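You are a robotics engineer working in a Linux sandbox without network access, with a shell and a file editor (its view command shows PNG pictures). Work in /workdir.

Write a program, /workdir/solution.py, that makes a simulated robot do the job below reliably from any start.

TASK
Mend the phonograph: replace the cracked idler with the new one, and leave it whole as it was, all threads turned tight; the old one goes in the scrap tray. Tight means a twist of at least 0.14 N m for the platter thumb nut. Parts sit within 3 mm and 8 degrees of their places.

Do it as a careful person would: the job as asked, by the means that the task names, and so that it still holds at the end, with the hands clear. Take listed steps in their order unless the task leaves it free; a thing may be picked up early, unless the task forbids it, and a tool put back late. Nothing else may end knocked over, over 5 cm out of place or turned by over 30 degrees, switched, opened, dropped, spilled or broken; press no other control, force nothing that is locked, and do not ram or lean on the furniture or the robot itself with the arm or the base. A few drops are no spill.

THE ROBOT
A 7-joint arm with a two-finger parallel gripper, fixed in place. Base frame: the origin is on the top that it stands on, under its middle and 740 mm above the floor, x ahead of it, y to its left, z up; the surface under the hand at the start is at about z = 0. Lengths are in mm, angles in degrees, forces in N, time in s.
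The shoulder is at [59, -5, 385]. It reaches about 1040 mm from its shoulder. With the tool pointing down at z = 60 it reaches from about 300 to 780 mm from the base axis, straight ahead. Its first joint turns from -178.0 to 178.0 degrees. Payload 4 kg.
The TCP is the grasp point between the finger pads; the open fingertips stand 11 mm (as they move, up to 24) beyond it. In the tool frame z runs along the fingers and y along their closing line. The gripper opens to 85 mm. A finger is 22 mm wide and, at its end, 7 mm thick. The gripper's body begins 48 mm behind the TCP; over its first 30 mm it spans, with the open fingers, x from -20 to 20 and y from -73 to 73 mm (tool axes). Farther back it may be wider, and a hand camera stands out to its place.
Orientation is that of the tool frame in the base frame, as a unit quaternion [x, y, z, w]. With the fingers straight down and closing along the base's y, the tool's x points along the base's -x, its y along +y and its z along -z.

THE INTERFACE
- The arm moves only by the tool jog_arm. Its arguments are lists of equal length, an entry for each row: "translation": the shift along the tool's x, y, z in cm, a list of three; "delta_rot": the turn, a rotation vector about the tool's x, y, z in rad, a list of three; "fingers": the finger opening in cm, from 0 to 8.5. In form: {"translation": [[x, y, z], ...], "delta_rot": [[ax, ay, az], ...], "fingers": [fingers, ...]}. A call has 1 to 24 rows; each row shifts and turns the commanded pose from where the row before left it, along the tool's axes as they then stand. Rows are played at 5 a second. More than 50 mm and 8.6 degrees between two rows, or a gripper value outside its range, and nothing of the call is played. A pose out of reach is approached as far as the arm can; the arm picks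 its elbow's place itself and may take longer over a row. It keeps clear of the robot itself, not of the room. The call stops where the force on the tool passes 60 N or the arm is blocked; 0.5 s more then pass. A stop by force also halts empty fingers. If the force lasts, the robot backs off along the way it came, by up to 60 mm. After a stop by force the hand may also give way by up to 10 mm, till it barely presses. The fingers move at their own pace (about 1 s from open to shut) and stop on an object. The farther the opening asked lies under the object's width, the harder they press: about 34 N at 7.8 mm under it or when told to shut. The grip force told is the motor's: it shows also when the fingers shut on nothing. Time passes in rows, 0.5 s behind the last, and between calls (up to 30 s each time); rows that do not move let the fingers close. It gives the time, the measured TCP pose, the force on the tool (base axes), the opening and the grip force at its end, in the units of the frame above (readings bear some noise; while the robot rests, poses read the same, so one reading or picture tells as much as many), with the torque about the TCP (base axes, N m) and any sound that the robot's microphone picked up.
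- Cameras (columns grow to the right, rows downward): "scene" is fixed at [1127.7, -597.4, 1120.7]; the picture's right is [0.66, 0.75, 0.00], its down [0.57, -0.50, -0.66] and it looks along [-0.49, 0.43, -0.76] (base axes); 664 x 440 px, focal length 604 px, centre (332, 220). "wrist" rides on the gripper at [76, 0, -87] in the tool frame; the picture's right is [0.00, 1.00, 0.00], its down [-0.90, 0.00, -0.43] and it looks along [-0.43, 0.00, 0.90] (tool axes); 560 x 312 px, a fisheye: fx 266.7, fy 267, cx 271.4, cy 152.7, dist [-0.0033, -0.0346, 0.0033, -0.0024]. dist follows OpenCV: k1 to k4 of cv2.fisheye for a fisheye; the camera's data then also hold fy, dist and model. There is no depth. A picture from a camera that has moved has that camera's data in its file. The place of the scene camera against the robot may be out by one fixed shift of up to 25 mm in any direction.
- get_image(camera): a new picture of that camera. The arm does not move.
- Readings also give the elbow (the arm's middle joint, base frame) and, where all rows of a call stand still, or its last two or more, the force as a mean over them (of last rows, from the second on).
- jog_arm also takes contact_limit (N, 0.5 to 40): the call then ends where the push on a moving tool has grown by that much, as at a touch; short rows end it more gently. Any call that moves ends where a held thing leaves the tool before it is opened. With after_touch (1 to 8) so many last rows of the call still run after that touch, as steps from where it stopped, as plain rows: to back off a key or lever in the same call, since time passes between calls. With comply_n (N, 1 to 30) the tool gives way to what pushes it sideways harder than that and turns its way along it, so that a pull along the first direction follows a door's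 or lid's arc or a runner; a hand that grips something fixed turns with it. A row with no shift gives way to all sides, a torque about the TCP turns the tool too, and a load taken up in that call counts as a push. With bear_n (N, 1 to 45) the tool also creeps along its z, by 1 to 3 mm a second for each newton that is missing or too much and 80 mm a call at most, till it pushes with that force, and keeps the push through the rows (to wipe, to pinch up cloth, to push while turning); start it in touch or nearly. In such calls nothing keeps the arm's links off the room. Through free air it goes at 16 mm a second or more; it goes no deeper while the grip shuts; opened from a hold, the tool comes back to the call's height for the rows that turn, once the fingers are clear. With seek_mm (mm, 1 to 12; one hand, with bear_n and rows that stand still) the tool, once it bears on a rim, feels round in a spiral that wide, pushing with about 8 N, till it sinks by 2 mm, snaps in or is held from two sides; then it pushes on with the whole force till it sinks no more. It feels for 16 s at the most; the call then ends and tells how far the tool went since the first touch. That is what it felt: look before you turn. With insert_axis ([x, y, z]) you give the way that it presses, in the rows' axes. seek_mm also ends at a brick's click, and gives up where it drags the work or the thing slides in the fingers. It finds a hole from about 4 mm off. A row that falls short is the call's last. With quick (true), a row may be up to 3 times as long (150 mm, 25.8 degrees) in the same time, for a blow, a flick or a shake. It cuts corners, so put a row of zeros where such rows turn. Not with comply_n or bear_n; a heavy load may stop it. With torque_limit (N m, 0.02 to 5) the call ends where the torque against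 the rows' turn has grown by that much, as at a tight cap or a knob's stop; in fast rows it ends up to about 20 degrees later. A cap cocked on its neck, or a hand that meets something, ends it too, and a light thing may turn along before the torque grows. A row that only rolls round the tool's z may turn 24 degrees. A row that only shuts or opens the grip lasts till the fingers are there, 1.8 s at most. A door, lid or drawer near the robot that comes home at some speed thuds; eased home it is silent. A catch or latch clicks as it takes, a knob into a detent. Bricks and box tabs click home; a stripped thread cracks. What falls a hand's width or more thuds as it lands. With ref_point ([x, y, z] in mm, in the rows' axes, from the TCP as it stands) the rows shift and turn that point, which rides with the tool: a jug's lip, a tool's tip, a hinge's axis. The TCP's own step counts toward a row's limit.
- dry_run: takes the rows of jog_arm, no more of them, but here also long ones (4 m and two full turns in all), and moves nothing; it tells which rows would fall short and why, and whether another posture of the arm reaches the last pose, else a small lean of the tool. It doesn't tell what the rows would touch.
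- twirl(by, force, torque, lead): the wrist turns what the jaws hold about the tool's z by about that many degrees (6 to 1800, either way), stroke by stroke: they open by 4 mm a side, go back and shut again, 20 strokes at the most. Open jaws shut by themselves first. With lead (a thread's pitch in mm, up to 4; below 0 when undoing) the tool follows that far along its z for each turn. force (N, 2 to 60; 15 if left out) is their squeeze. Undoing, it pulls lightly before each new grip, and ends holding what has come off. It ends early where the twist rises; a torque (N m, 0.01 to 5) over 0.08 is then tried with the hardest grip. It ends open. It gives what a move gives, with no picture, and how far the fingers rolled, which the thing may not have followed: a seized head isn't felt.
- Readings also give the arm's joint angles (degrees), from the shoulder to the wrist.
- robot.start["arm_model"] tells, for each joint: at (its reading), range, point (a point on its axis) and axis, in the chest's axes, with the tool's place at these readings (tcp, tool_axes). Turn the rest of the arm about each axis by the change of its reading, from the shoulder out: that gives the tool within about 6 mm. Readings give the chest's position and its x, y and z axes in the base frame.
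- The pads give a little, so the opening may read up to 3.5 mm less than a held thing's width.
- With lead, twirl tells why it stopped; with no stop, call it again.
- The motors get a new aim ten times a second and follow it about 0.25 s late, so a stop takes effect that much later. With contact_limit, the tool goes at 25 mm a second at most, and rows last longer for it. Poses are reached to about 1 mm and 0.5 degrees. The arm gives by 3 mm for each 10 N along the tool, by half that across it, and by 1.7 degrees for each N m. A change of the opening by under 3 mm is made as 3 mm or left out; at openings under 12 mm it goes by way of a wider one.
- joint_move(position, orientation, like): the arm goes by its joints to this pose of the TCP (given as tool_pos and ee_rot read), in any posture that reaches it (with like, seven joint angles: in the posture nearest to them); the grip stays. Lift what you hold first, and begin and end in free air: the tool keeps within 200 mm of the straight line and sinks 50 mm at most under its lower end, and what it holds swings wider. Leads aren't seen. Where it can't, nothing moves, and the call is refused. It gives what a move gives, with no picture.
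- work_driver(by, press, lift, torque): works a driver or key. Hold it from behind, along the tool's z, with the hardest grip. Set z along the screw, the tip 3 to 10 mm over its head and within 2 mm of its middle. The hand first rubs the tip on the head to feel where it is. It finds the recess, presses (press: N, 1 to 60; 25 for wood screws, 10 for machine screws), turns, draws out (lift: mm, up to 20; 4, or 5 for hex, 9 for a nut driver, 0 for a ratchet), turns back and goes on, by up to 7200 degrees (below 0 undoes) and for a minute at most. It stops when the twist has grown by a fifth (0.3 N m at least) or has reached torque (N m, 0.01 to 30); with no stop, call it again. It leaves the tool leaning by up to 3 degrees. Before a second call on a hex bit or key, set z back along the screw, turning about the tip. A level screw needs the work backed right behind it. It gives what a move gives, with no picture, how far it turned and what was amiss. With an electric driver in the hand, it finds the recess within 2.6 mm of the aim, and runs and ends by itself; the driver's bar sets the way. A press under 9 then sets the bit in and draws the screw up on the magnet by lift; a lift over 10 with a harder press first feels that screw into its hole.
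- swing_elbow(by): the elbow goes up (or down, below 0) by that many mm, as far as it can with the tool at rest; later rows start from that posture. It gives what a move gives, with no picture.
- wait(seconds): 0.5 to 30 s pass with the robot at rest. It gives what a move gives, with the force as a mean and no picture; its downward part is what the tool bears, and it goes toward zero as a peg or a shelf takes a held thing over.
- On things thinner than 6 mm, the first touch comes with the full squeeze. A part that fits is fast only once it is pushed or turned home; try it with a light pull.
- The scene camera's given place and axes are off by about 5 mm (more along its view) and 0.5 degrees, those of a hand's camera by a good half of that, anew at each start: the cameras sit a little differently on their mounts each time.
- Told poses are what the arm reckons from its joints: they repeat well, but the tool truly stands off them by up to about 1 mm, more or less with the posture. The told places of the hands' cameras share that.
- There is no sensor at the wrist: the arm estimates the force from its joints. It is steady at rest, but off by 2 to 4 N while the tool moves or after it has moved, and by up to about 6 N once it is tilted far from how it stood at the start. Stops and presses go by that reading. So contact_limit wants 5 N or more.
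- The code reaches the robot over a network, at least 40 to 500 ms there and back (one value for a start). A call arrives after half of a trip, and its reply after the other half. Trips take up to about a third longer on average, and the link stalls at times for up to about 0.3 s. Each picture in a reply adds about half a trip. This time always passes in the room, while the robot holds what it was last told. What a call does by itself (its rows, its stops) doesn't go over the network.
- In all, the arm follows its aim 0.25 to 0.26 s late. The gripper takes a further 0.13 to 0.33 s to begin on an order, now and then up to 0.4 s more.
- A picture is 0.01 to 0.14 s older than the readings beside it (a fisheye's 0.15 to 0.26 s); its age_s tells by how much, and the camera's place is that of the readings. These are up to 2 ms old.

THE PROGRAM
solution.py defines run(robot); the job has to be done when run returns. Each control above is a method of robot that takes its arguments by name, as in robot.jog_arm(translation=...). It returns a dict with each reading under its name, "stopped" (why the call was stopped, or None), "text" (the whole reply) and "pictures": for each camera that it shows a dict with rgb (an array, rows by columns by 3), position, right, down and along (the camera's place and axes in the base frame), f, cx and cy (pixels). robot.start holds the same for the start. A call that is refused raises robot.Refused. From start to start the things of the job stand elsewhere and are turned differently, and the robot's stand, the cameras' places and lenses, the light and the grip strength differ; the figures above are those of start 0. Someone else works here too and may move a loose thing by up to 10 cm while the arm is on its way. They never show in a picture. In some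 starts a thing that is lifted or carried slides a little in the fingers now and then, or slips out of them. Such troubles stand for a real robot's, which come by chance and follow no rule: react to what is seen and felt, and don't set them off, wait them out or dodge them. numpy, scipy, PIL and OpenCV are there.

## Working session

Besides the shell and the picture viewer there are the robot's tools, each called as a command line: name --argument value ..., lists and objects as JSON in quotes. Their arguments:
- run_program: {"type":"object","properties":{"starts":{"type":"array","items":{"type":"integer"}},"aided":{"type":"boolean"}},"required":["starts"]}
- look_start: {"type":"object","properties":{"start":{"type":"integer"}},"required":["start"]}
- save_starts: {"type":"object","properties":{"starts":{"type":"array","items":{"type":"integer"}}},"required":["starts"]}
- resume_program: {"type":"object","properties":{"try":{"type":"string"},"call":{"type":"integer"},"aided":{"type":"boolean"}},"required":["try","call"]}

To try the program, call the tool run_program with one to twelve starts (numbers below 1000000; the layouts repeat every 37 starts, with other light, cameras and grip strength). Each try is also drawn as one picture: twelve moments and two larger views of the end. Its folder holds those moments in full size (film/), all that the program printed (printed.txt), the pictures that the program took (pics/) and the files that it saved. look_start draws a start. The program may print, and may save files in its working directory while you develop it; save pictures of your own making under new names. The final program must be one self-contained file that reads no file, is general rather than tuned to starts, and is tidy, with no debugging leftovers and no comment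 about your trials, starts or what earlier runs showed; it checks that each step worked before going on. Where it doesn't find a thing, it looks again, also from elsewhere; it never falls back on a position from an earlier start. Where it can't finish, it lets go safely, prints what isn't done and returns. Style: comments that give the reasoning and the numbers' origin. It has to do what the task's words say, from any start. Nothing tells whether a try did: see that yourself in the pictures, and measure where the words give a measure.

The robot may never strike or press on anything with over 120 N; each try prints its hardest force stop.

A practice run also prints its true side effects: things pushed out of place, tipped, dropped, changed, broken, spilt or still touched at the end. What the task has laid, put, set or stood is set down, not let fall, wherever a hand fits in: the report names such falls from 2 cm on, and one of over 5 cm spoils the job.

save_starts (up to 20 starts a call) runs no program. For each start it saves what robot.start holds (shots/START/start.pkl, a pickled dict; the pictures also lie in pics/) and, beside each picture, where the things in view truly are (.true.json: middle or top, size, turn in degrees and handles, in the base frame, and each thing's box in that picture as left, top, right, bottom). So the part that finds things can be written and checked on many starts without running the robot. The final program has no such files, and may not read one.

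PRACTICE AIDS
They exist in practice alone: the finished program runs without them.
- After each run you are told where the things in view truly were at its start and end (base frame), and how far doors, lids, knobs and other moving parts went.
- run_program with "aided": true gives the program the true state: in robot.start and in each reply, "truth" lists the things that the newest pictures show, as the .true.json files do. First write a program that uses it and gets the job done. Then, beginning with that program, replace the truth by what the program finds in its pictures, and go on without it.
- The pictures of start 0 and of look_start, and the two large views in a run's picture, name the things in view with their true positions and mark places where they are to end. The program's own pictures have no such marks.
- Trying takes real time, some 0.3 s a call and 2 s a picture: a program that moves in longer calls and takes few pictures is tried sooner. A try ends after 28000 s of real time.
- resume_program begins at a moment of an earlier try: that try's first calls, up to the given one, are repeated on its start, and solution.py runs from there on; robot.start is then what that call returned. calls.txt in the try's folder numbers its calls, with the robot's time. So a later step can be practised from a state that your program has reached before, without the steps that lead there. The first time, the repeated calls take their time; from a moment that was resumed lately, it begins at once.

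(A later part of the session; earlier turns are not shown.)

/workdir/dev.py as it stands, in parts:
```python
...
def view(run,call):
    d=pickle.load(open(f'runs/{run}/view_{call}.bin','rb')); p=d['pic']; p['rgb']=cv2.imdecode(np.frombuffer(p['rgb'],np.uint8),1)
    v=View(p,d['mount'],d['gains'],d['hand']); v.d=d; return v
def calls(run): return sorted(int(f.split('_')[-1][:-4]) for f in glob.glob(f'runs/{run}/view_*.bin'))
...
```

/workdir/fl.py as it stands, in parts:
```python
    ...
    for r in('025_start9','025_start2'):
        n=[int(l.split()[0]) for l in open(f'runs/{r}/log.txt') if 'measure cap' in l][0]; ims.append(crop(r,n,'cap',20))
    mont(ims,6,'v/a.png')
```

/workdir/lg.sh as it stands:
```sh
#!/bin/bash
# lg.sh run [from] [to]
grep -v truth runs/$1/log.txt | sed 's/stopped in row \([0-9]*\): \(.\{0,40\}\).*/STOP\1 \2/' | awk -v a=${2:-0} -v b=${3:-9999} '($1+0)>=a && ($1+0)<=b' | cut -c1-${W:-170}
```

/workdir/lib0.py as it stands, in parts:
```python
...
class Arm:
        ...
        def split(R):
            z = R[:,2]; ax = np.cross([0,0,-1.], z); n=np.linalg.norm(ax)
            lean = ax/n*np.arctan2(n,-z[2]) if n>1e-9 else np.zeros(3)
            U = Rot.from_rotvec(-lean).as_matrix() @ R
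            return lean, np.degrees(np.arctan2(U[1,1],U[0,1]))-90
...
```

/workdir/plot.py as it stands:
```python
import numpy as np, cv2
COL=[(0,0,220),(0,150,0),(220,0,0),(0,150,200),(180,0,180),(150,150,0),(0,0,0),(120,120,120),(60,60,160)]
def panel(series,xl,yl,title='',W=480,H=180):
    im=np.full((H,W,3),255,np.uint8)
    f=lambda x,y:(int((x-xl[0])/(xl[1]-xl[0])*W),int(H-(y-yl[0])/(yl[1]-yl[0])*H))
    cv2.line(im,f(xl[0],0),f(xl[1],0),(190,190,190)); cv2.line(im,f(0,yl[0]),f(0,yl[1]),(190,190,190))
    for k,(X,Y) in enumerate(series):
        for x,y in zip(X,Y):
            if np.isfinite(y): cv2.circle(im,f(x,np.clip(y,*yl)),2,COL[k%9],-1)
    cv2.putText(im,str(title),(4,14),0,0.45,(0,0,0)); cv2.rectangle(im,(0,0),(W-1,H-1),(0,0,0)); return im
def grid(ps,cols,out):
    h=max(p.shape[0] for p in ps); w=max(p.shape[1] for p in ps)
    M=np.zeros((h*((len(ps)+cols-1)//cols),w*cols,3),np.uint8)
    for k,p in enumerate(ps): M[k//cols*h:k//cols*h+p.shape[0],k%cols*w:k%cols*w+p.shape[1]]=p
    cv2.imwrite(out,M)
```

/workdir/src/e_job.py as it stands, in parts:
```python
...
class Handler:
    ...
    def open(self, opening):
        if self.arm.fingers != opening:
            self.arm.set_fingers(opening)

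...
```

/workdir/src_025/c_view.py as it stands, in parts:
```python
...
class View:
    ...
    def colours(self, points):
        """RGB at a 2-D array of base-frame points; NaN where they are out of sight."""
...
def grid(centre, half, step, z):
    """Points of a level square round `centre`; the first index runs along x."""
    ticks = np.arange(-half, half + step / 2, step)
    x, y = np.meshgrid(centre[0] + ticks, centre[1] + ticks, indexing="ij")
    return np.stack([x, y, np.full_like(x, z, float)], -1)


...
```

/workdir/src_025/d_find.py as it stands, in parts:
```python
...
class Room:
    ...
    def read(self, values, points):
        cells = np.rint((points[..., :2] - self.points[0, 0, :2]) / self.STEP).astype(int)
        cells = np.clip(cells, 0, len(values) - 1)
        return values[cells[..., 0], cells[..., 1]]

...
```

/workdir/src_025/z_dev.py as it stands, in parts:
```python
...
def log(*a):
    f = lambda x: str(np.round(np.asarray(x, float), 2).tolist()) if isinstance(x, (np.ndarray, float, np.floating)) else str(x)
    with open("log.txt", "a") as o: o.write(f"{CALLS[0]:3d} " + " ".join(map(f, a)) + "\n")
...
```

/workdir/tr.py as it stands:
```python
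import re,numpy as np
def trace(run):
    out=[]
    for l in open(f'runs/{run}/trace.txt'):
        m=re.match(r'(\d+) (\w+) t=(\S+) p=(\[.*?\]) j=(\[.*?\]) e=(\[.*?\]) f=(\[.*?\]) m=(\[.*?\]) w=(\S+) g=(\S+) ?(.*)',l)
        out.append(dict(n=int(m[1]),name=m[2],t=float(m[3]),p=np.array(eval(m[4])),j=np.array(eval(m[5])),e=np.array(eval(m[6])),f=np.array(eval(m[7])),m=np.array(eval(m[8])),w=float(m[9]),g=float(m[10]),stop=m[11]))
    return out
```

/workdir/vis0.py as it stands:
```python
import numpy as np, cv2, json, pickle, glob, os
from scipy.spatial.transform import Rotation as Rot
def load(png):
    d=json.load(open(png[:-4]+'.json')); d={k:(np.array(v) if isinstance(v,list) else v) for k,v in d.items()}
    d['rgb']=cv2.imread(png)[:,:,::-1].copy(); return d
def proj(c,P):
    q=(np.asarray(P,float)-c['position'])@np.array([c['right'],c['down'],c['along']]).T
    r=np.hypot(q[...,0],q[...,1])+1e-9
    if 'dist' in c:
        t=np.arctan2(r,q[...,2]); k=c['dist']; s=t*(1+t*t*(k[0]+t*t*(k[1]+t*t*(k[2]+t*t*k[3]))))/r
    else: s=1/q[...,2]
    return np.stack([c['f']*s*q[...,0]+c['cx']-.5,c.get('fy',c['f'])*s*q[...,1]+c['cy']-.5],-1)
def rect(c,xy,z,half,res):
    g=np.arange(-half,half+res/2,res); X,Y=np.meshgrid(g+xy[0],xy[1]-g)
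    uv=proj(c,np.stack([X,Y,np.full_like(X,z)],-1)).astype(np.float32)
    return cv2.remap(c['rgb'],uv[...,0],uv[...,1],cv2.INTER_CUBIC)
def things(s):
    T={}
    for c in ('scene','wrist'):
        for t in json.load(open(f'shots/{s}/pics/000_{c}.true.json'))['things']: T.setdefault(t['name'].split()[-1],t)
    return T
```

```bash
cd /workdir && ./lg.sh 027_start10 160 215; ./lg.sh 027_start24 262 290; ./lg.sh 027_start33 260 285; ./lg.sh 027_start3 238 250; ./lg.sh 027_start3 160 180
```

```text
164 best cracked idler 0.88 [791.51, -15.66, 63.0]
164 stud [791.51, -15.66] (26.189206257027394, 4)
167 measure cracked idler [790.26, -19.42, 63.0] 0.93 last [791.51, -15.66, 63.0] tcp [787.3, -18.0, 157.4] [-6.4, 72.7, -20.5, 27.7, 18.2, 77.6, 23.4]
169 grip cap [789.6, -19.3, 102.6] 15.9 [1.3, -3.0, 0.0] 31.3
171 strain [789.6, -19.4, 102.6] [1.5, -2.6, -1.4] 15.9
172 strain [789.6, -19.4, 102.7] [1.6, -2.1, -4.2] 15.9
173 strain [789.7, -19.3, 102.8] [2.7, -1.8, -7.5] 15.9
174 strain [789.6, -19.3, 102.9] [1.1, -3.2, -9.1] 15.9
175 strain [789.6, -19.3, 103.0] [2.1, -3.9, -9.2] 15.9
176 strain [789.6, -19.3, 103.0] [3.1, -3.9, -9.9] 15.9
177 strain [789.6, -19.4, 103.1] [4.7, -3.9, -10.6] 15.9
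178 strain [789.5, -19.4, 103.1] [5.5, -3.9, -10.9] 15.9
179 strain [789.6, -19.4, 103.1] [4.4, -3.8, -10.2] 15.9
180 strain [789.5, -19.4, 103.0] [5.1, -3.7, -10.7] 15.9
181 strain [789.5, -19.6, 103.0] [5.7, -3.0, -10.5] 15.9
182 strain [789.6, -19.5, 103.1] [4.4, -3.7, -10.1] 15.9
183 strain [789.5, -19.6, 103.2] [4.1, -3.1, -9.7] 15.9
184 strain [789.5, -19.6, 103.3] [4.0, -3.8, -9.7] 15.9
185 strain [789.4, -19.6, 103.5] [5.7, -3.8, -10.9] 15.9
186 strain [789.4, -19.7, 103.6] [5.1, -3.2, -10.1] 15.9
187 strain [789.4, -19.7, 103.7] [3.6, -3.9, -9.5] 15.9
188 strain [789.7, -19.6, 103.9] [3.9, -3.3, -9.6] 15.9
189 strain [789.6, -19.7, 104.0] [4.6, -3.3, -10.3] 15.9
190 STOPPED jog_arm STOP1 the arm was blocked; the commanded pose 
190 strain [789.8, -19.6, 104.2] [-1.7, -3.2, -4.4] 15.9
191 strain [789.8, -19.6, 104.3] [1.6, -1.4, -4.5] 15.9
192 strain [789.8, -19.6, 104.4] [1.9, -1.7, -6.7] 15.9
193 strain [789.7, -19.7, 104.4] [2.3, -1.7, -9.7] 15.9
194 strain [789.7, -19.7, 104.4] [5.4, -2.4, -10.7] 15.9
195 strain [789.8, -19.7, 104.5] [2.7, -2.5, -8.8] 15.9
196 strain [789.8, -19.7, 104.7] [4.4, -2.6, -10.1] 15.9
197 strain [789.8, -19.7, 104.8] [5.6, -2.6, -10.5] 15.9
198 strain [789.9, -19.7, 104.8] [5.3, -3.3, -10.1] 15.9
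199 strain [789.9, -19.6, 105.0] [5.2, -2.5, -10.0] 15.9
200 strain [789.8, -19.6, 105.0] [5.7, -2.6, -10.5] 15.9
200 TROUBLE the cap does not come off
200 == trouble t= 447.5
202 HEARD jog_arm heard: pop stops so far: 1
204 lower cap [792.17, 105.48, 2.51] [-1.0, -0.3, 2.1] 15.9 STOP16 the force on the tool changed by as much
208 measure cap [793.82, 106.36, 0.0] 1.0 last [792.17, 105.48, 0.0] tcp [786.6, 98.3, 82.6] [-0.1, 76.9, -22.3, 33.2, 17.3, 66.3, 42.4]
208 == bare t= 463.8
210 measure cap [793.7, 106.02, 0.0] 0.96 last [793.82, 106.36, 0.0] tcp [788.2, 99.0, 82.7] [0.1, 77.3, -22.2, 32.3, 17.3, 66.9, 42.5]
212 grip cap [793.4, 104.7, 27.7] 15.9 [-0.6, -1.2, -0.2] 31.2
274 LANDED cap (array([ 571., -117.,    6.]), 0) near [575.0, -130.0]
280 CLOSE cap
285 salvage cap [571.0, -117.0, 0.5] [0.0, 0.0, 1.0] -45.0 0 0.0 short 0.4 0.0
285 TROUBLE the cap slipped out of the fingers
290 measure new idler [685.77, -215.57, 0.0] 0.92 last [685.1, -212.93, 0.0] tcp [685.2, -213.2, 79.0] [-26.1, 69.4, -20.0, 51.7, 21.5, 62.0, 79.5]
270 LANDED cap (array([ 586., -129.,    6.]), 0) near [615.0, -130.0]
276 CLOSE cap
282 salvage cap [586.0, -129.0, 0.5] [0.0, 0.0, 1.0] 15.0 0 0.0 short 54.2 0.0
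282 TROUBLE the cap slipped out of the fingers
241 LANDED new idler (array([757., 157.,   6.]), 180) near [748.09, 112.64]
246 salvage new idler [757.0, 157.0, 0.0] [0.0, 0.0, 1.0] -75.0 0 0.0 short 0.6 0.0
246 TROUBLE the new idler slipped out of the fingers
160 grip cap [346.6, -23.7, 102.1] 15.9 [3.1, -3.5, -0.1] 29.8
162 strain [346.7, -23.7, 102.1] [3.1, -2.9, -2.9] 15.9
163 strain [346.6, -23.7, 102.1] [4.3, -3.6, -9.6] 15.9
164 HEARD jog_arm heard: pop
164 strain [346.0, -23.6, 106.9] [2.4, -3.0, -1.2] 15.9
167 lower cap [434.29, -170.28, -0.3] [0.0, -2.4, 0.5] 15.9 STOP12 the force on the tool changed by as much
171 measure cap [435.1, -171.0, 0.0] 0.97 last [434.29, -170.28, 0.0] tcp [434.8, -169.9, 81.4] [-28.4, 45.1, -5.6, 113.5, 11.0, 21.9, -40.4]
171 == bare t= 345.0
173 measure cap [434.95, -171.17, 0.0] 0.93 last [435.1, -171.0, 0.0] tcp [435.3, -171.3, 82.4] [-28.6, 45.0, -5.7, 113.4, 11.0, 22.1, -40.2]
175 grip cap [435.9, -171.3, 27.0] 15.9 [-0.2, 0.2, 1.5] 29.9
177 TROUBLE the cap is out of reach
```

```bash
cd /workdir && cat > od2.py <<'E'
from dev import *
import re
def cases(name,pred=lambda c,t:True,pat='027_*'):
    out=[]
    for r in sorted(glob.glob('runs/'+pat)):
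        L=open(r+'/log.txt').read()
        for m in re.finditer(r'(\d+) LANDED '+name+r' \((?:array\()?\[(.*?)\]\)?, (\d+)\)',L):
            c=np.array(eval(m[2]),float); t=int(m[3]); k=int(m[1])
            if pred(c,t): out.append((r[5:],k,c,t))
    return out
def far(r,k): return [view(r,j) for j in calls(r) if k-9<=j<=k]
def close(r,k): return [view(r,j) for j in calls(r) if k<j<=k+7][:3]
def ortho(v,c,half,res,z): return np.nan_to_num(v.colours(grid(c,half,res,z))).clip(0,255).astype(np.uint8)[::-1,::-1,::-1].copy()
if __name__=='__main__':
    ims=[]
    for r,k,c,t in cases('cap',lambda c,t:c[2]>50)[::2]:
        vs=far(r,k)+close(r,k)
        row=[ortho(v,c,30,0.5,c[2]+5) for v in vs]
        med=np.nanmedian([v.colours(grid(c,30,.5,c[2]+5)) for v in vs[:5]],axis=0)
        row.append(np.nan_to_num(med).clip(0,255).astype(np.uint8)[::-1,::-1,::-1].copy())
        while len(row)<9: row.append(row[0]*0)
        ims+=row
    mont(ims,9,'v/a.png')
E
python od2.py
```

```text
(no output)
```

View /workdir/v/a.png

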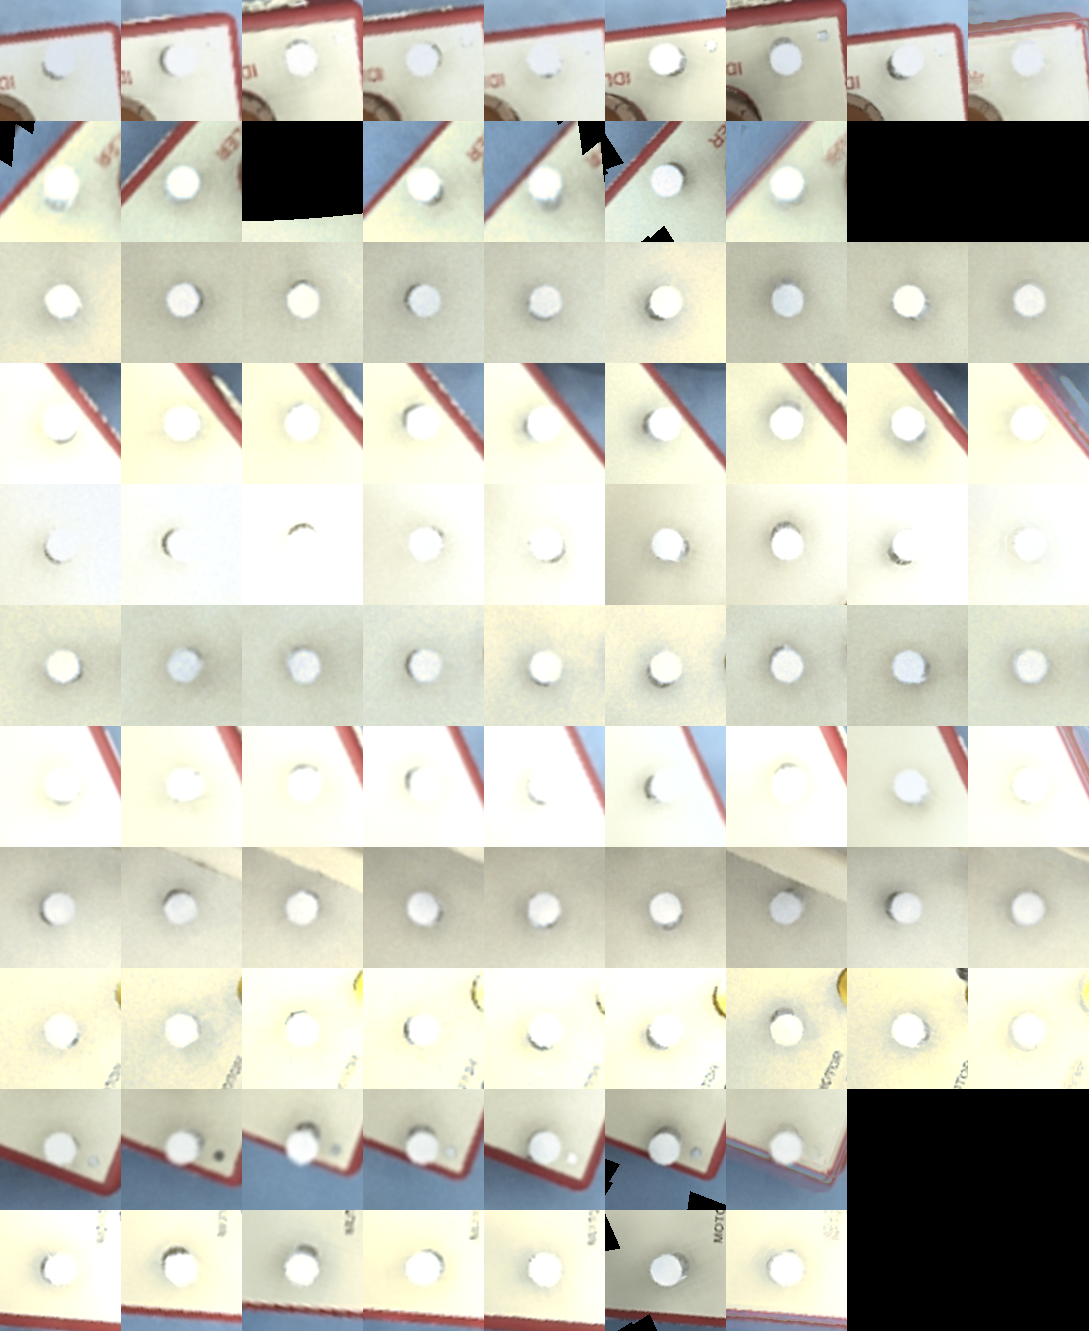

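```bash
cd /workdir && python - <<'E'
from tr import *
for t in trace('027_start10'):
    if 168<=t['n']<=203 and (t['n']<178 or t['n']>187): print(t['n'],t['t'],t['p'],t['j'],t['f'],t['m'],t['w'],t['g'],t['stop'][:90])
E
for r in runs/0{19,21,22,25,27}_*; do echo $(basename $r) $(grep -B30 -m1 "heard: pop" $r/log.txt | grep strain | awk -F'[][]' '{split($4,a,", "); printf "%s ", a[3]}' | cut -c1-100) / $(grep -m1 "grip cap" $r/log.txt | cut -c13-38); done
```

```text
168 410.7 [789.2 -18.5 102. ] [ -6.5  76.6 -19.8  28.9  18.3  72.6  23.4] [-0.2 -1.3  0.1] [-0.21  0.07  0.19] 32.6 0.0 
169 412.6 [789.6 -19.3 102.6] [ -6.5  76.6 -19.8  28.9  18.3  72.5  23.4] [ 1.3 -3.   0. ] [-0.21  0.08  0.24] 15.9 31.3 
171 414.4 [789.6 -19.4 102.6] [ -6.5  76.7 -19.8  28.7  18.3  72.7  23.6] [ 1.5 -2.6 -1.4] [-0.23  0.02  0.25] 15.9 31.1 
172 415.5 [789.6 -19.4 102.7] [ -6.5  76.7 -19.8  28.6  18.3  72.7  23.6] [ 1.6 -2.1 -4.2] [-0.21  0.05  0.27] 15.9 31.0 
173 416.6 [789.7 -19.3 102.8] [ -6.5  76.7 -19.8  28.6  18.3  72.8  23.7] [ 2.7 -1.8 -7.5] [-0.17  0.06  0.32] 15.9 31.2 
174 417.8 [789.6 -19.3 102.9] [ -6.4  76.9 -19.8  28.1  18.2  73.2  23.8] [ 1.1 -3.2 -9.1] [-0.15  0.07  0.35] 15.9 31.2 
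175 418.9 [789.6 -19.3 103. ] [ -6.4  76.9 -19.8  28.   18.2  73.3  23.8] [ 2.1 -3.9 -9.2] [-0.18  0.02  0.33] 15.9 30.3 
176 420.0 [789.6 -19.3 103. ] [ -6.4  76.9 -19.8  28.   18.2  73.3  23.8] [ 3.1 -3.9 -9.9] [-0.2   0.03  0.35] 15.9 30.8 
177 421.1 [789.6 -19.4 103.1] [ -6.4  76.9 -19.8  28.   18.2  73.3  23.8] [  4.7  -3.9 -10.6] [-0.23 -0.03  0.35] 15.9 31.0 
188 433.5 [789.7 -19.6 103.9] [ -5.7  78.8 -19.7  23.   18.   77.4  24.5] [ 3.9 -3.3 -9.6] [-0.3  -0.01  0.31] 15.9 30.7 
189 434.6 [789.6 -19.7 104. ] [ -5.7  78.8 -19.7  23.   18.   77.4  24.5] [  4.6  -3.3 -10.3] [-0.31 -0.04  0.27] 15.9 30.9 
190 436.2 [789.8 -19.6 104.2] [ -5.4  79.1 -19.3  22.2  17.8  78.1  24.5] [-1.7 -3.2 -4.4] [-0.31  0.11  0.26] 15.9 31.0 stopped in row 1: the arm was blocked; the commanded pose is now the measured one
191 437.4 [789.8 -19.6 104.3] [ -5.5  78.9 -19.4  22.8  17.7  77.6  24.7] [ 1.6 -1.4 -4.5] [-0.26  0.04  0.29] 15.9 30.5 
192 438.5 [789.8 -19.6 104.4] [ -5.4  79.1 -19.3  22.1  17.7  78.1  24.7] [ 1.9 -1.7 -6.7] [-0.22  0.05  0.28] 15.9 30.4 
193 439.6 [789.7 -19.7 104.4] [ -5.4  79.1 -19.3  22.1  17.7  78.2  24.7] [ 2.3 -1.7 -9.7] [-0.21  0.06  0.27] 15.9 30.5 
194 440.7 [789.7 -19.7 104.4] [ -5.4  78.9 -19.2  22.6  17.8  77.8  24.5] [  5.4  -2.4 -10.7] [-0.29 -0.03  0.28] 15.9 30.7 
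195 441.9 [789.8 -19.7 104.5] [ -5.3  79.4 -19.3  21.4  17.7  78.7  24.7] [ 2.7 -2.5 -8.8] [-0.3   0.02  0.24] 15.9 31.7 
196 443.0 [789.8 -19.7 104.7] [ -5.3  79.4 -19.3  21.2  17.7  78.8  24.8] [  4.4  -2.6 -10.1] [-0.3   0.    0.25] 15.9 31.0 
197 444.1 [789.8 -19.7 104.8] [ -5.2  79.5 -19.2  21.2  17.7  78.9  24.8] [  5.6  -2.6 -10.5] [-0.31  0.    0.23] 15.9 30.6 
198 445.3 [789.9 -19.7 104.8] [ -5.1  79.7 -19.2  20.5  17.7  79.4  24.8] [  5.3  -3.3 -10.1] [-0.31 -0.04  0.23] 15.9 30.4 
199 446.4 [789.9 -19.6 105. ] [ -5.   80.  -19.2  19.8  17.6  79.9  25. ] [  5.2  -2.5 -10. ] [-0.31 -0.01  0.25] 15.9 31.6 
200 447.5 [789.8 -19.6 105. ] [ -5.1  80.  -19.3  19.8  17.6  79.9  25.1] [  5.7  -2.6 -10.5] [-0.27 -0.02  0.25] 15.9 30.7 
202 450.1 [792.8 -18.9 136.8] [ -4.8  78.3 -19.3  17.9  17.3  83.   25.3] [-1.9  0.  -0.2] [-0.25 -0.11  0.13] 15.9 30.8 
203 454.4 [791.6 105.1  61.6] [  3.9  81.7 -18.9  24.2  17.4  71.3  27. ] [-0.5 -0.2  0.1] [-0.12 -0.11  0.11] 15.9 30.7 
019_start0 / [320.2, -91.6, 102.2] 16.
019_start1 / [502.6, 134.9, 101.1] 15.
019_start10 / [791.1, -19.1, 102.4] 15.
019_start19 / [320.2, 114.0, 102.2] 16.
019_start3 / [345.2, -25.1, 101.9] 15.
019_start31 / [339.2, 20.2, 101.5] 16.0
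021_start10 / [783.7, 143.6, 27.9] 15.9
022_start11 -4.3 / [315.6, -60.6, 101.7] 16.
022_start12 /
022_start13 -1.6 -7.8 -11.6 -17.5 -18.8 -19.8 -20.4 / [419.4, -65.3, 101.4] 16.
022_start14 /
022_start2 -2.8 -8.9 -12.3 / [337.9, -53.6, 101.8] 16.
022_start31 -1.7 -5.1 -11.6 / [338.5, 19.5, 102.1] 16.0
022_start4 -4.1 -12.0 / [325.9, -19.5, 102.3] 16.
022_start5 -4.4 -6.8 -11.7 -14.3 / [406.9, -16.6, 103.2] 16.
022_start6 -1.5 -7.9 -11.4 / [345.6, 48.7, 101.5] 16.0
022_start7 -5.0 -8.0 -14.0 -17.6 -18.8 -19.8 / [397.8, -132.3, 101.5] 16
022_start8 -5.5 -9.7 -15.3 / [342.6, 195.6, 101.3] 16.
022_start9 /
025_start14 /
025_start15 /
025_start16 -2.0 -8.8 / [359.1, -148.0, 101.8] 15
025_start18 -1.4 -8.5 -12.0 / [221.0, -228.9, 102.0] 15
025_start2 -3.6 -10.4 -14.3 / [339.5, -52.3, 101.5] 16.
025_start20 -7.4 -11.0 -17.3 / [400.9, 32.3, 101.6] 16.1
025_start22 -2.9 -8.9 -12.4 / [455.2, -69.5, 102.6] 15.
025_start28 /
025_start36 -0.2 -6.4 -9.3 / [333.2, -129.5, 101.9] 15
025_start5 /
025_start7 -1.7 -5.0 -11.0 -14.6 -18.5 -19.4 -19.1 / [397.9, -132.7, 102.4] 16
025_start9 -2.6 -7.8 -12.2 / [247.8, 235.3, 102.2] 16.
027_start1 -6.7 -9.8 -14.4 / [500.7, 135.9, 101.5] 15.
027_start10 -9.2 -9.9 -10.6 -10.9 -10.2 -10.7 -10.5 -10.1 -9.7 -9.7 -10.9 -10.1 -9.5 -9.6 -10.3 -4.4 -4.5 -6.7 - / [789.6, -19.3, 102.6] 15.
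027_start13 -2.3 -7.3 -9.7 -13.7 -16.8 -20.1 -20.5 -20.5 / [420.3, -63.6, 102.0] 16.
027_start17 -3.4 -7.4 -13.4 -18.0 / [384.0, -144.7, 101.4] 16
027_start20 -7.6 -11.2 -16.8 / [400.4, 31.7, 101.7] 16.1
027_start21 -5.2 -9.0 / [394.1, 41.8, 101.5] 16.0
027_start24 -0.2 -6.6 -10.0 / [426.0, -77.2, 102.0] 16.
027_start26 -1.5 -7.6 -11.5 / [228.8, -285.4, 102.4] 16
027_start28 -0.4 -5.7 -7.8 -10.8 / [384.0, 8.4, 102.0] 16.0
027_start3 -2.9 -9.6 / [346.6, -23.7, 102.1] 15.
027_start30 -4.5 -10.9 -14.4 / [368.6, -94.3, 101.6] 16.
027_start33 -2.9 -9.2 -12.0 / [368.2, -168.8, 101.2] 16
```

```bash
cd /workdir && for r in runs/0{19,21,22,25}_*; do n=$(grep -n "== fit the cap" $r/log.txt | cut -d: -f1); [ -n "$n" ] && echo $(basename $r) $(tail -n +$n $r/log.txt | grep -v truth | grep -B30 -m1 "heard: snap" | grep strain | awk -F'[][]' '{split($2,p,", "); split($4,a,", "); printf "%s/%s ", p[3], a[3]; x=p[1]; y=p[2]} END {print "@",x,y}' | cut -c1-200); done; ./lg.sh 027_start13 | grep -A12 -m1 "grip cap";  ./lg.sh 019_start10 | grep -A22 -m1 "grip cap" | cut -c1-120
```

```text
022_start11 111.3/2.7 111.0/9.5 @ 316.0 -61.1
022_start13 111.6/4.2 111.4/8.4 111.4/11.1 111.2/15.8 111.1/18.1 111.1/20.7 @ 420.4 -63.4
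022_start2 111.2/4.6 111.1/7.2 111.0/10.2 110.9/16.1 110.8/19.0 @ 338.4 -54.0
022_start31 111.4/3.3 111.2/8.5 111.1/10.9 111.0/16.6 110.8/19.1 @ 339.2 19.7
022_start4 111.3/2.3 111.0/8.3 111.1/11.5 111.0/14.0 @ 324.8 -19.7
022_start6 111.1/5.2 110.9/8.4 110.8/11.2 110.7/16.4 110.5/19.0 @ 346.9 50.1
022_start7 111.1/3.8 110.9/8.9 110.8/10.9 110.7/15.7 110.8/18.2 110.7/20.8 @ 398.2 -132.6
022_start8 111.1/2.3 111.0/7.2 110.9/9.8 110.7/14.4 110.8/16.9 @ 343.2 196.6
025_start36 111.3/4.5 111.1/10.0 111.0/12.8 110.9/15.7 110.8/20.4 110.7/22.8 @ 333.6 -129.9
167 grip cap [420.3, -63.6, 102.0] 16.0 [1.2, -0.9, 0.3] 40.7
169 strain [420.3, -63.6, 102.0] [1.7, -1.0, -2.3] 16.0
170 strain [420.3, -63.6, 102.0] [2.9, -1.1, -7.3] 16.0
171 strain [420.3, -63.6, 102.0] [3.3, -1.1, -9.7] 16.0
172 strain [420.3, -63.5, 102.0] [2.2, -1.6, -13.7] 16.0
173 strain [419.7, -62.4, 101.8] [2.2, -0.5, -16.8] 16.0
174 strain [419.6, -61.6, 102.9] [3.0, 2.0, -20.1] 16.0
175 strain [419.5, -61.3, 104.2] [3.5, 2.8, -20.5] 16.0
176 strain [419.7, -60.4, 105.5] [3.8, 3.3, -20.5] 16.0
177 HEARD jog_arm heard: pop
179 lower cap [439.11, -194.8, -0.2] [0.9, 1.5, 2.2] 16.0 STOP12 the force on the tool changed by as much
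183 measure cap [438.75, -194.86, 0.0] 0.93 last [439.11, -194.8, 0.0] tcp [438.9, -194.7, 81.3] [-13.4, 46.9, 20.4, 111.2, -32.7, 27.9, -89.8]
183 == bare t= 388.3
129 grip cap [791.1, -19.1, 102.4] 15.9 [-1.9, 1.2, -0.5] 31.1
130 gripped cap [792.19, -18.9, 75.0] 21.31 4
131 pull [791.1, -19.1, 102.4] [-2.1, 1.9, -1.4] 15.9
132 pull [791.1, -19.1, 102.4] [-1.2, 2.1, -5.9] 15.9
133 pull [791.1, -19.1, 102.4] [-0.4, 2.1, -7.4] 15.9
134 pull [791.1, -19.1, 102.4] [1.1, 1.9, -10.0] 15.9
135 pull [790.9, -19.0, 102.4] [1.9, 2.0, -10.3] 15.9
136 pull [790.8, -18.9, 102.5] [3.9, 1.9, -10.4] 15.9
137 pull [790.7, -18.9, 102.6] [5.1, 1.9, -11.4] 15.9
138 pull [790.7, -18.9, 102.7] [6.5, 2.4, -12.0] 15.9
139 pull [790.6, -19.0, 102.8] [7.3, 2.4, -12.4] 15.9
140 pull [790.4, -19.2, 102.8] [7.9, 2.2, -12.5] 15.9
141 HEARD jog_arm heard: pop
143 carried [785.22, 143.82, 26.79] 15.9
144 lower cap [785.42, 144.02, 0.19] [-0.2, -1.2, 0.2] 15.9 STOP13 the force on the tool changed by as much
148 measure cap [784.4, 144.12, 0.0] 0.94 last [785.42, 144.02, 0.0] tcp [781.7, 140.8, 82.6] [5.7, 80.1, -25.1, 25.4, 2
148 == scrap_old_idler t= 341.3
151 measure cracked idler [790.96, -19.43, 63.0] 0.87 last [792.19, -18.9, 63.0] tcp [787.3, -21.2, 142.3] [-7.2, 73.1, 
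153 grip cracked idler [790.3, -19.6, 87.7] 43.7 [-0.3, -0.4, -0.4] 29.4
154 gripped cracked idler [790.96, -19.43, 63.0] 21.31 4
158 carried [314.48, -110.05, 21.4] 43.7
159 lower cracked idler [314.08, -110.75, 0.2] [-0.8, -1.5, 1.1] 43.7 STOP11 the force on the tool changed by as much
163 measure cracked idler [314.31, -110.72, 0.0] 1.0 last [314.08, -110.75, 0.0] tcp [311.2, -107.8, 79.2] [-17.1, 41.2,
```

```bash
cd /workdir && cat > solution.py <<'E'
import numpy as np
from scipy.spatial.transform import Rotation as Rot
def run(robot):
    s=robot.start
    print([k for k in s if k!='pictures'])
    r=robot.wait(seconds=0.5)
    for i in range(12):
        F=Rot.from_quat(r["ee_rot"]).as_matrix()
        r=robot.jog_arm(translation=[(F.T@[0,0,0.15]).tolist()],delta_rot=[[0,0,0]],fingers=[0])
        F=Rot.from_quat(r["ee_rot"]).as_matrix()
        print(r["tool_pos"],np.round(np.degrees(F[:2,2]),2),r["joint angles"][1:6:2],r["wrist_force"],r["chest position"],r["elbow"],"pop" in r["text"])
        if "pop" in r["text"]: break
    print(r["text"])
E
```

```text
(no output)
```

resume_program --try "027_start10" --call 170

```text
start 10: the program ran to its end; ended at 427 s after 12 calls; force stops 0; side effects: ph keeper is still touched; picture: runs/028_start10/film.png
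truly, at the start (base frame, mm): phonograph deck middle [712.0, -11.0, 61.0], turned 138.0 degrees; new idler middle [341.0, 183.0, 6.0], turned -93.0 degrees; phonograph platter middle [734.0, -31.0, 87.0], turned 138.0 degrees; platter thumb nut middle [734.0, -31.0, 120.0], turned 138.0 degrees; scrap tray top [403.0, 21.0, 4.0], turned 2.0 degrees; phonograph leaflet middle [477.0, -316.0, 133.0], turned -176.0 degrees; scrap tray middle [403.0, 21.0, 11.0], turned 2.0 degrees
truly, at the end (base frame, mm): phonograph deck middle [712.0, -11.0, 61.0], turned 138.0 degrees; new idler middle [341.0, 183.0, 6.0], turned -93.0 degrees; phonograph platter middle [525.0, -115.0, 24.0], turned -144.0 degrees; idler cap middle [792.0, -17.0, 97.0], turned 138.0 degrees; platter thumb nut middle [530.0, 110.0, 9.0], turned -133.0 degrees; cracked idler middle [791.0, -18.0, 69.0], turned 138.0 degrees; scrap tray top [403.0, 21.0, 4.0], turned 2.0 degrees; scrap tray middle [403.0, 21.0, 11.0], turned 2.0 degrees; phonograph leaflet middle [477.0, -316.0, 133.0], turned -176.0 degrees
['stopped', 'text', 'time_s', 'tool_pos', 'ee_rot', 'wrist_force', 'moment', 'grip_width', 'grip_force', 'joint angles', 'elbow', 'chest position', 'chest axes', 'taken', 'arm_model']
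[789.7, -19.5, 102.6] [3.47 1.75] [76.7, 28.7, 72.7] [1.4, -2.7, -1.6] [-0.1, -0.0, 384.7] [465.8, -52.0, 484.1] False
[789.7, -19.5, 102.7] [3.47 1.75] [76.7, 28.6, 72.7] [1.7, -2.1, -4.3] [-0.1, -0.0, 384.7] [465.8, -52.0, 484.1] False
[789.7, -19.5, 102.8] [3.39 1.62] [76.7, 28.6, 72.8] [2.6, -1.8, -7.4] [0.0, -0.0, 384.7] [466.2, -51.1, 483.8] False
[789.6, -19.6, 102.8] [3.39 1.61] [76.6, 28.7, 72.7] [3.0, -1.8, -9.5] [0.0, -0.0, 384.7] [466.2, -51.1, 483.8] False
[789.6, -19.6, 102.9] [3.39 1.61] [76.6, 28.7, 72.7] [4.8, -1.9, -10.0] [0.0, -0.0, 384.7] [466.2, -51.1, 483.8] False
[789.5, -19.6, 102.9] [3.36 1.73] [76.6, 28.7, 72.8] [5.8, -1.9, -11.1] [0.0, -0.0, 384.7] [466.1, -51.9, 484.1] False
[789.5, -19.6, 102.9] [3.39 1.61] [76.6, 28.7, 72.8] [7.5, -1.9, -11.7] [0.0, -0.0, 384.7] [466.1, -51.9, 484.1] False
[789.4, -19.6, 103.0] [3.39 1.61] [76.8, 28.3, 73.1] [6.6, -2.6, -11.1] [0.0, -0.0, 384.7] [466.0, -51.0, 482.9] False
[789.3, -19.7, 103.0] [3.39 1.61] [76.8, 28.2, 73.2] [8.1, -2.7, -12.1] [0.0, -0.0, 384.7] [466.0, -51.0, 482.9] False
[789.2, -19.7, 103.0] [3.25 1.7 ] [76.8, 28.3, 73.2] [8.9, -2.6, -12.9] [0.0, -0.0, 384.7] [466.0, -51.0, 482.9] False
[793.2, -19.1, 128.4] [4.2  1.68] [75.1, 27.6, 74.7] [-0.3, -3.1, 1.6] [-0.2, -0.0, 384.7] [463.0, -51.0, 495.1] True
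time_s: 427.2
tool_pos: [793.2, -19.1, 128.4]
ee_rot: [0.973, 0.226, 0.039, -0.006]
wrist_force: [-0.3, -3.1, 1.6]
moment: [0.27, 0.02, 0.08]
grip_width: 15.9
grip_force: 30.5
joint angles: [-6.3, 75.1, -19.9, 27.6, 18.0, 74.7, 23.7]
elbow: [463.0, -51.0, 495.1]
joints allow a turn about the tool's z of: [210.0, -160.0]
chest position: [-0.2, -0.0, 384.7]
chest axes: [[1.0, 0.0, 0.0001], [0.0, 1.0, 0.0], [-0.0001, 0.0, 1.0]]
heard: pop
```

```bash
cd /workdir && python - <<'E'
from tr import *
for t in trace('027_start33'):
    if 274<=t['n']<=284: print(t['n'],t['t'],t['p'],t['j'],t['f'],t['w'],t['stop'][:90])
E
cat > od3.py <<'E'
from od2 import *
ims=[]
cs=cases('cap',lambda c,t:c[2]<50)+cases('thumb nut')
for r,k,c,t in cs:
    vs=(far(r,k)[1:3]+close(r,k)+far(r,k))[:5]
    top=c[2]+(5 if 'cap' in open(f'runs/{r}/log.txt').read().split(f'{k} LANDED')[1][:6] else 7)
    row=[ortho(v,c,30,0.5,top) for v in vs]; cv2.putText(row[0],f'{r[9:]} {t}',(2,12),0,.4,(0,0,255)); ims+=row
mont(ims,10,'v/a.png')
E
python od3.py
```

```text
275 539.3 [ 585.6 -129.3  146.1] [  -0.2   48.9   24.    86.   -23.5   50.  -101.7] [-0.5  0.3  0.8] 84.7 
277 541.5 [ 585.7 -129.2  146.2] [  -0.2   48.9   23.9   86.   -23.5   50.  -101.7] [-0.6  0.5  0.7] 31.6 
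278 546.2 [ 586.1 -129.2   82.2] [-20.3  54.8 -11.3  85.8  14.4  40.9   3.9] [-1.4  0.2 -0.4] 31.6 
280 547.6 [ 586.  -129.4   79.3] [-20.3  55.1 -11.2  85.8  14.4  40.7   4. ] [ 0.2 -0.7  0.1] 31.6 stopped in row 3: the force on the tool changed by as much as was asked; the commanded pos
281 548.5 [ 586.1 -129.3   81.5] [-20.2  54.8 -11.2  85.9  14.4  40.7   3.9] [-0.8  0.1 -0.2] 31.6 
282 550.1 [ 586.1 -129.3   81.4] [-20.2  54.8 -11.2  85.9  14.4  40.7   3.9] [-0.8  0.1 -0.2] 0.0 
283 551.8 [ 586.1 -129.3   81.4] [-20.2  54.8 -11.2  85.9  14.4  40.7   3.9] [-0.8  0.  -0.3] 16.0 
284 553.1 [ 586.2 -129.6  201.1] [-21.5  43.8 -13.4  82.4  11.6  55.    6.2] [-0.3 -1.5 -0.1] 16.0 
```

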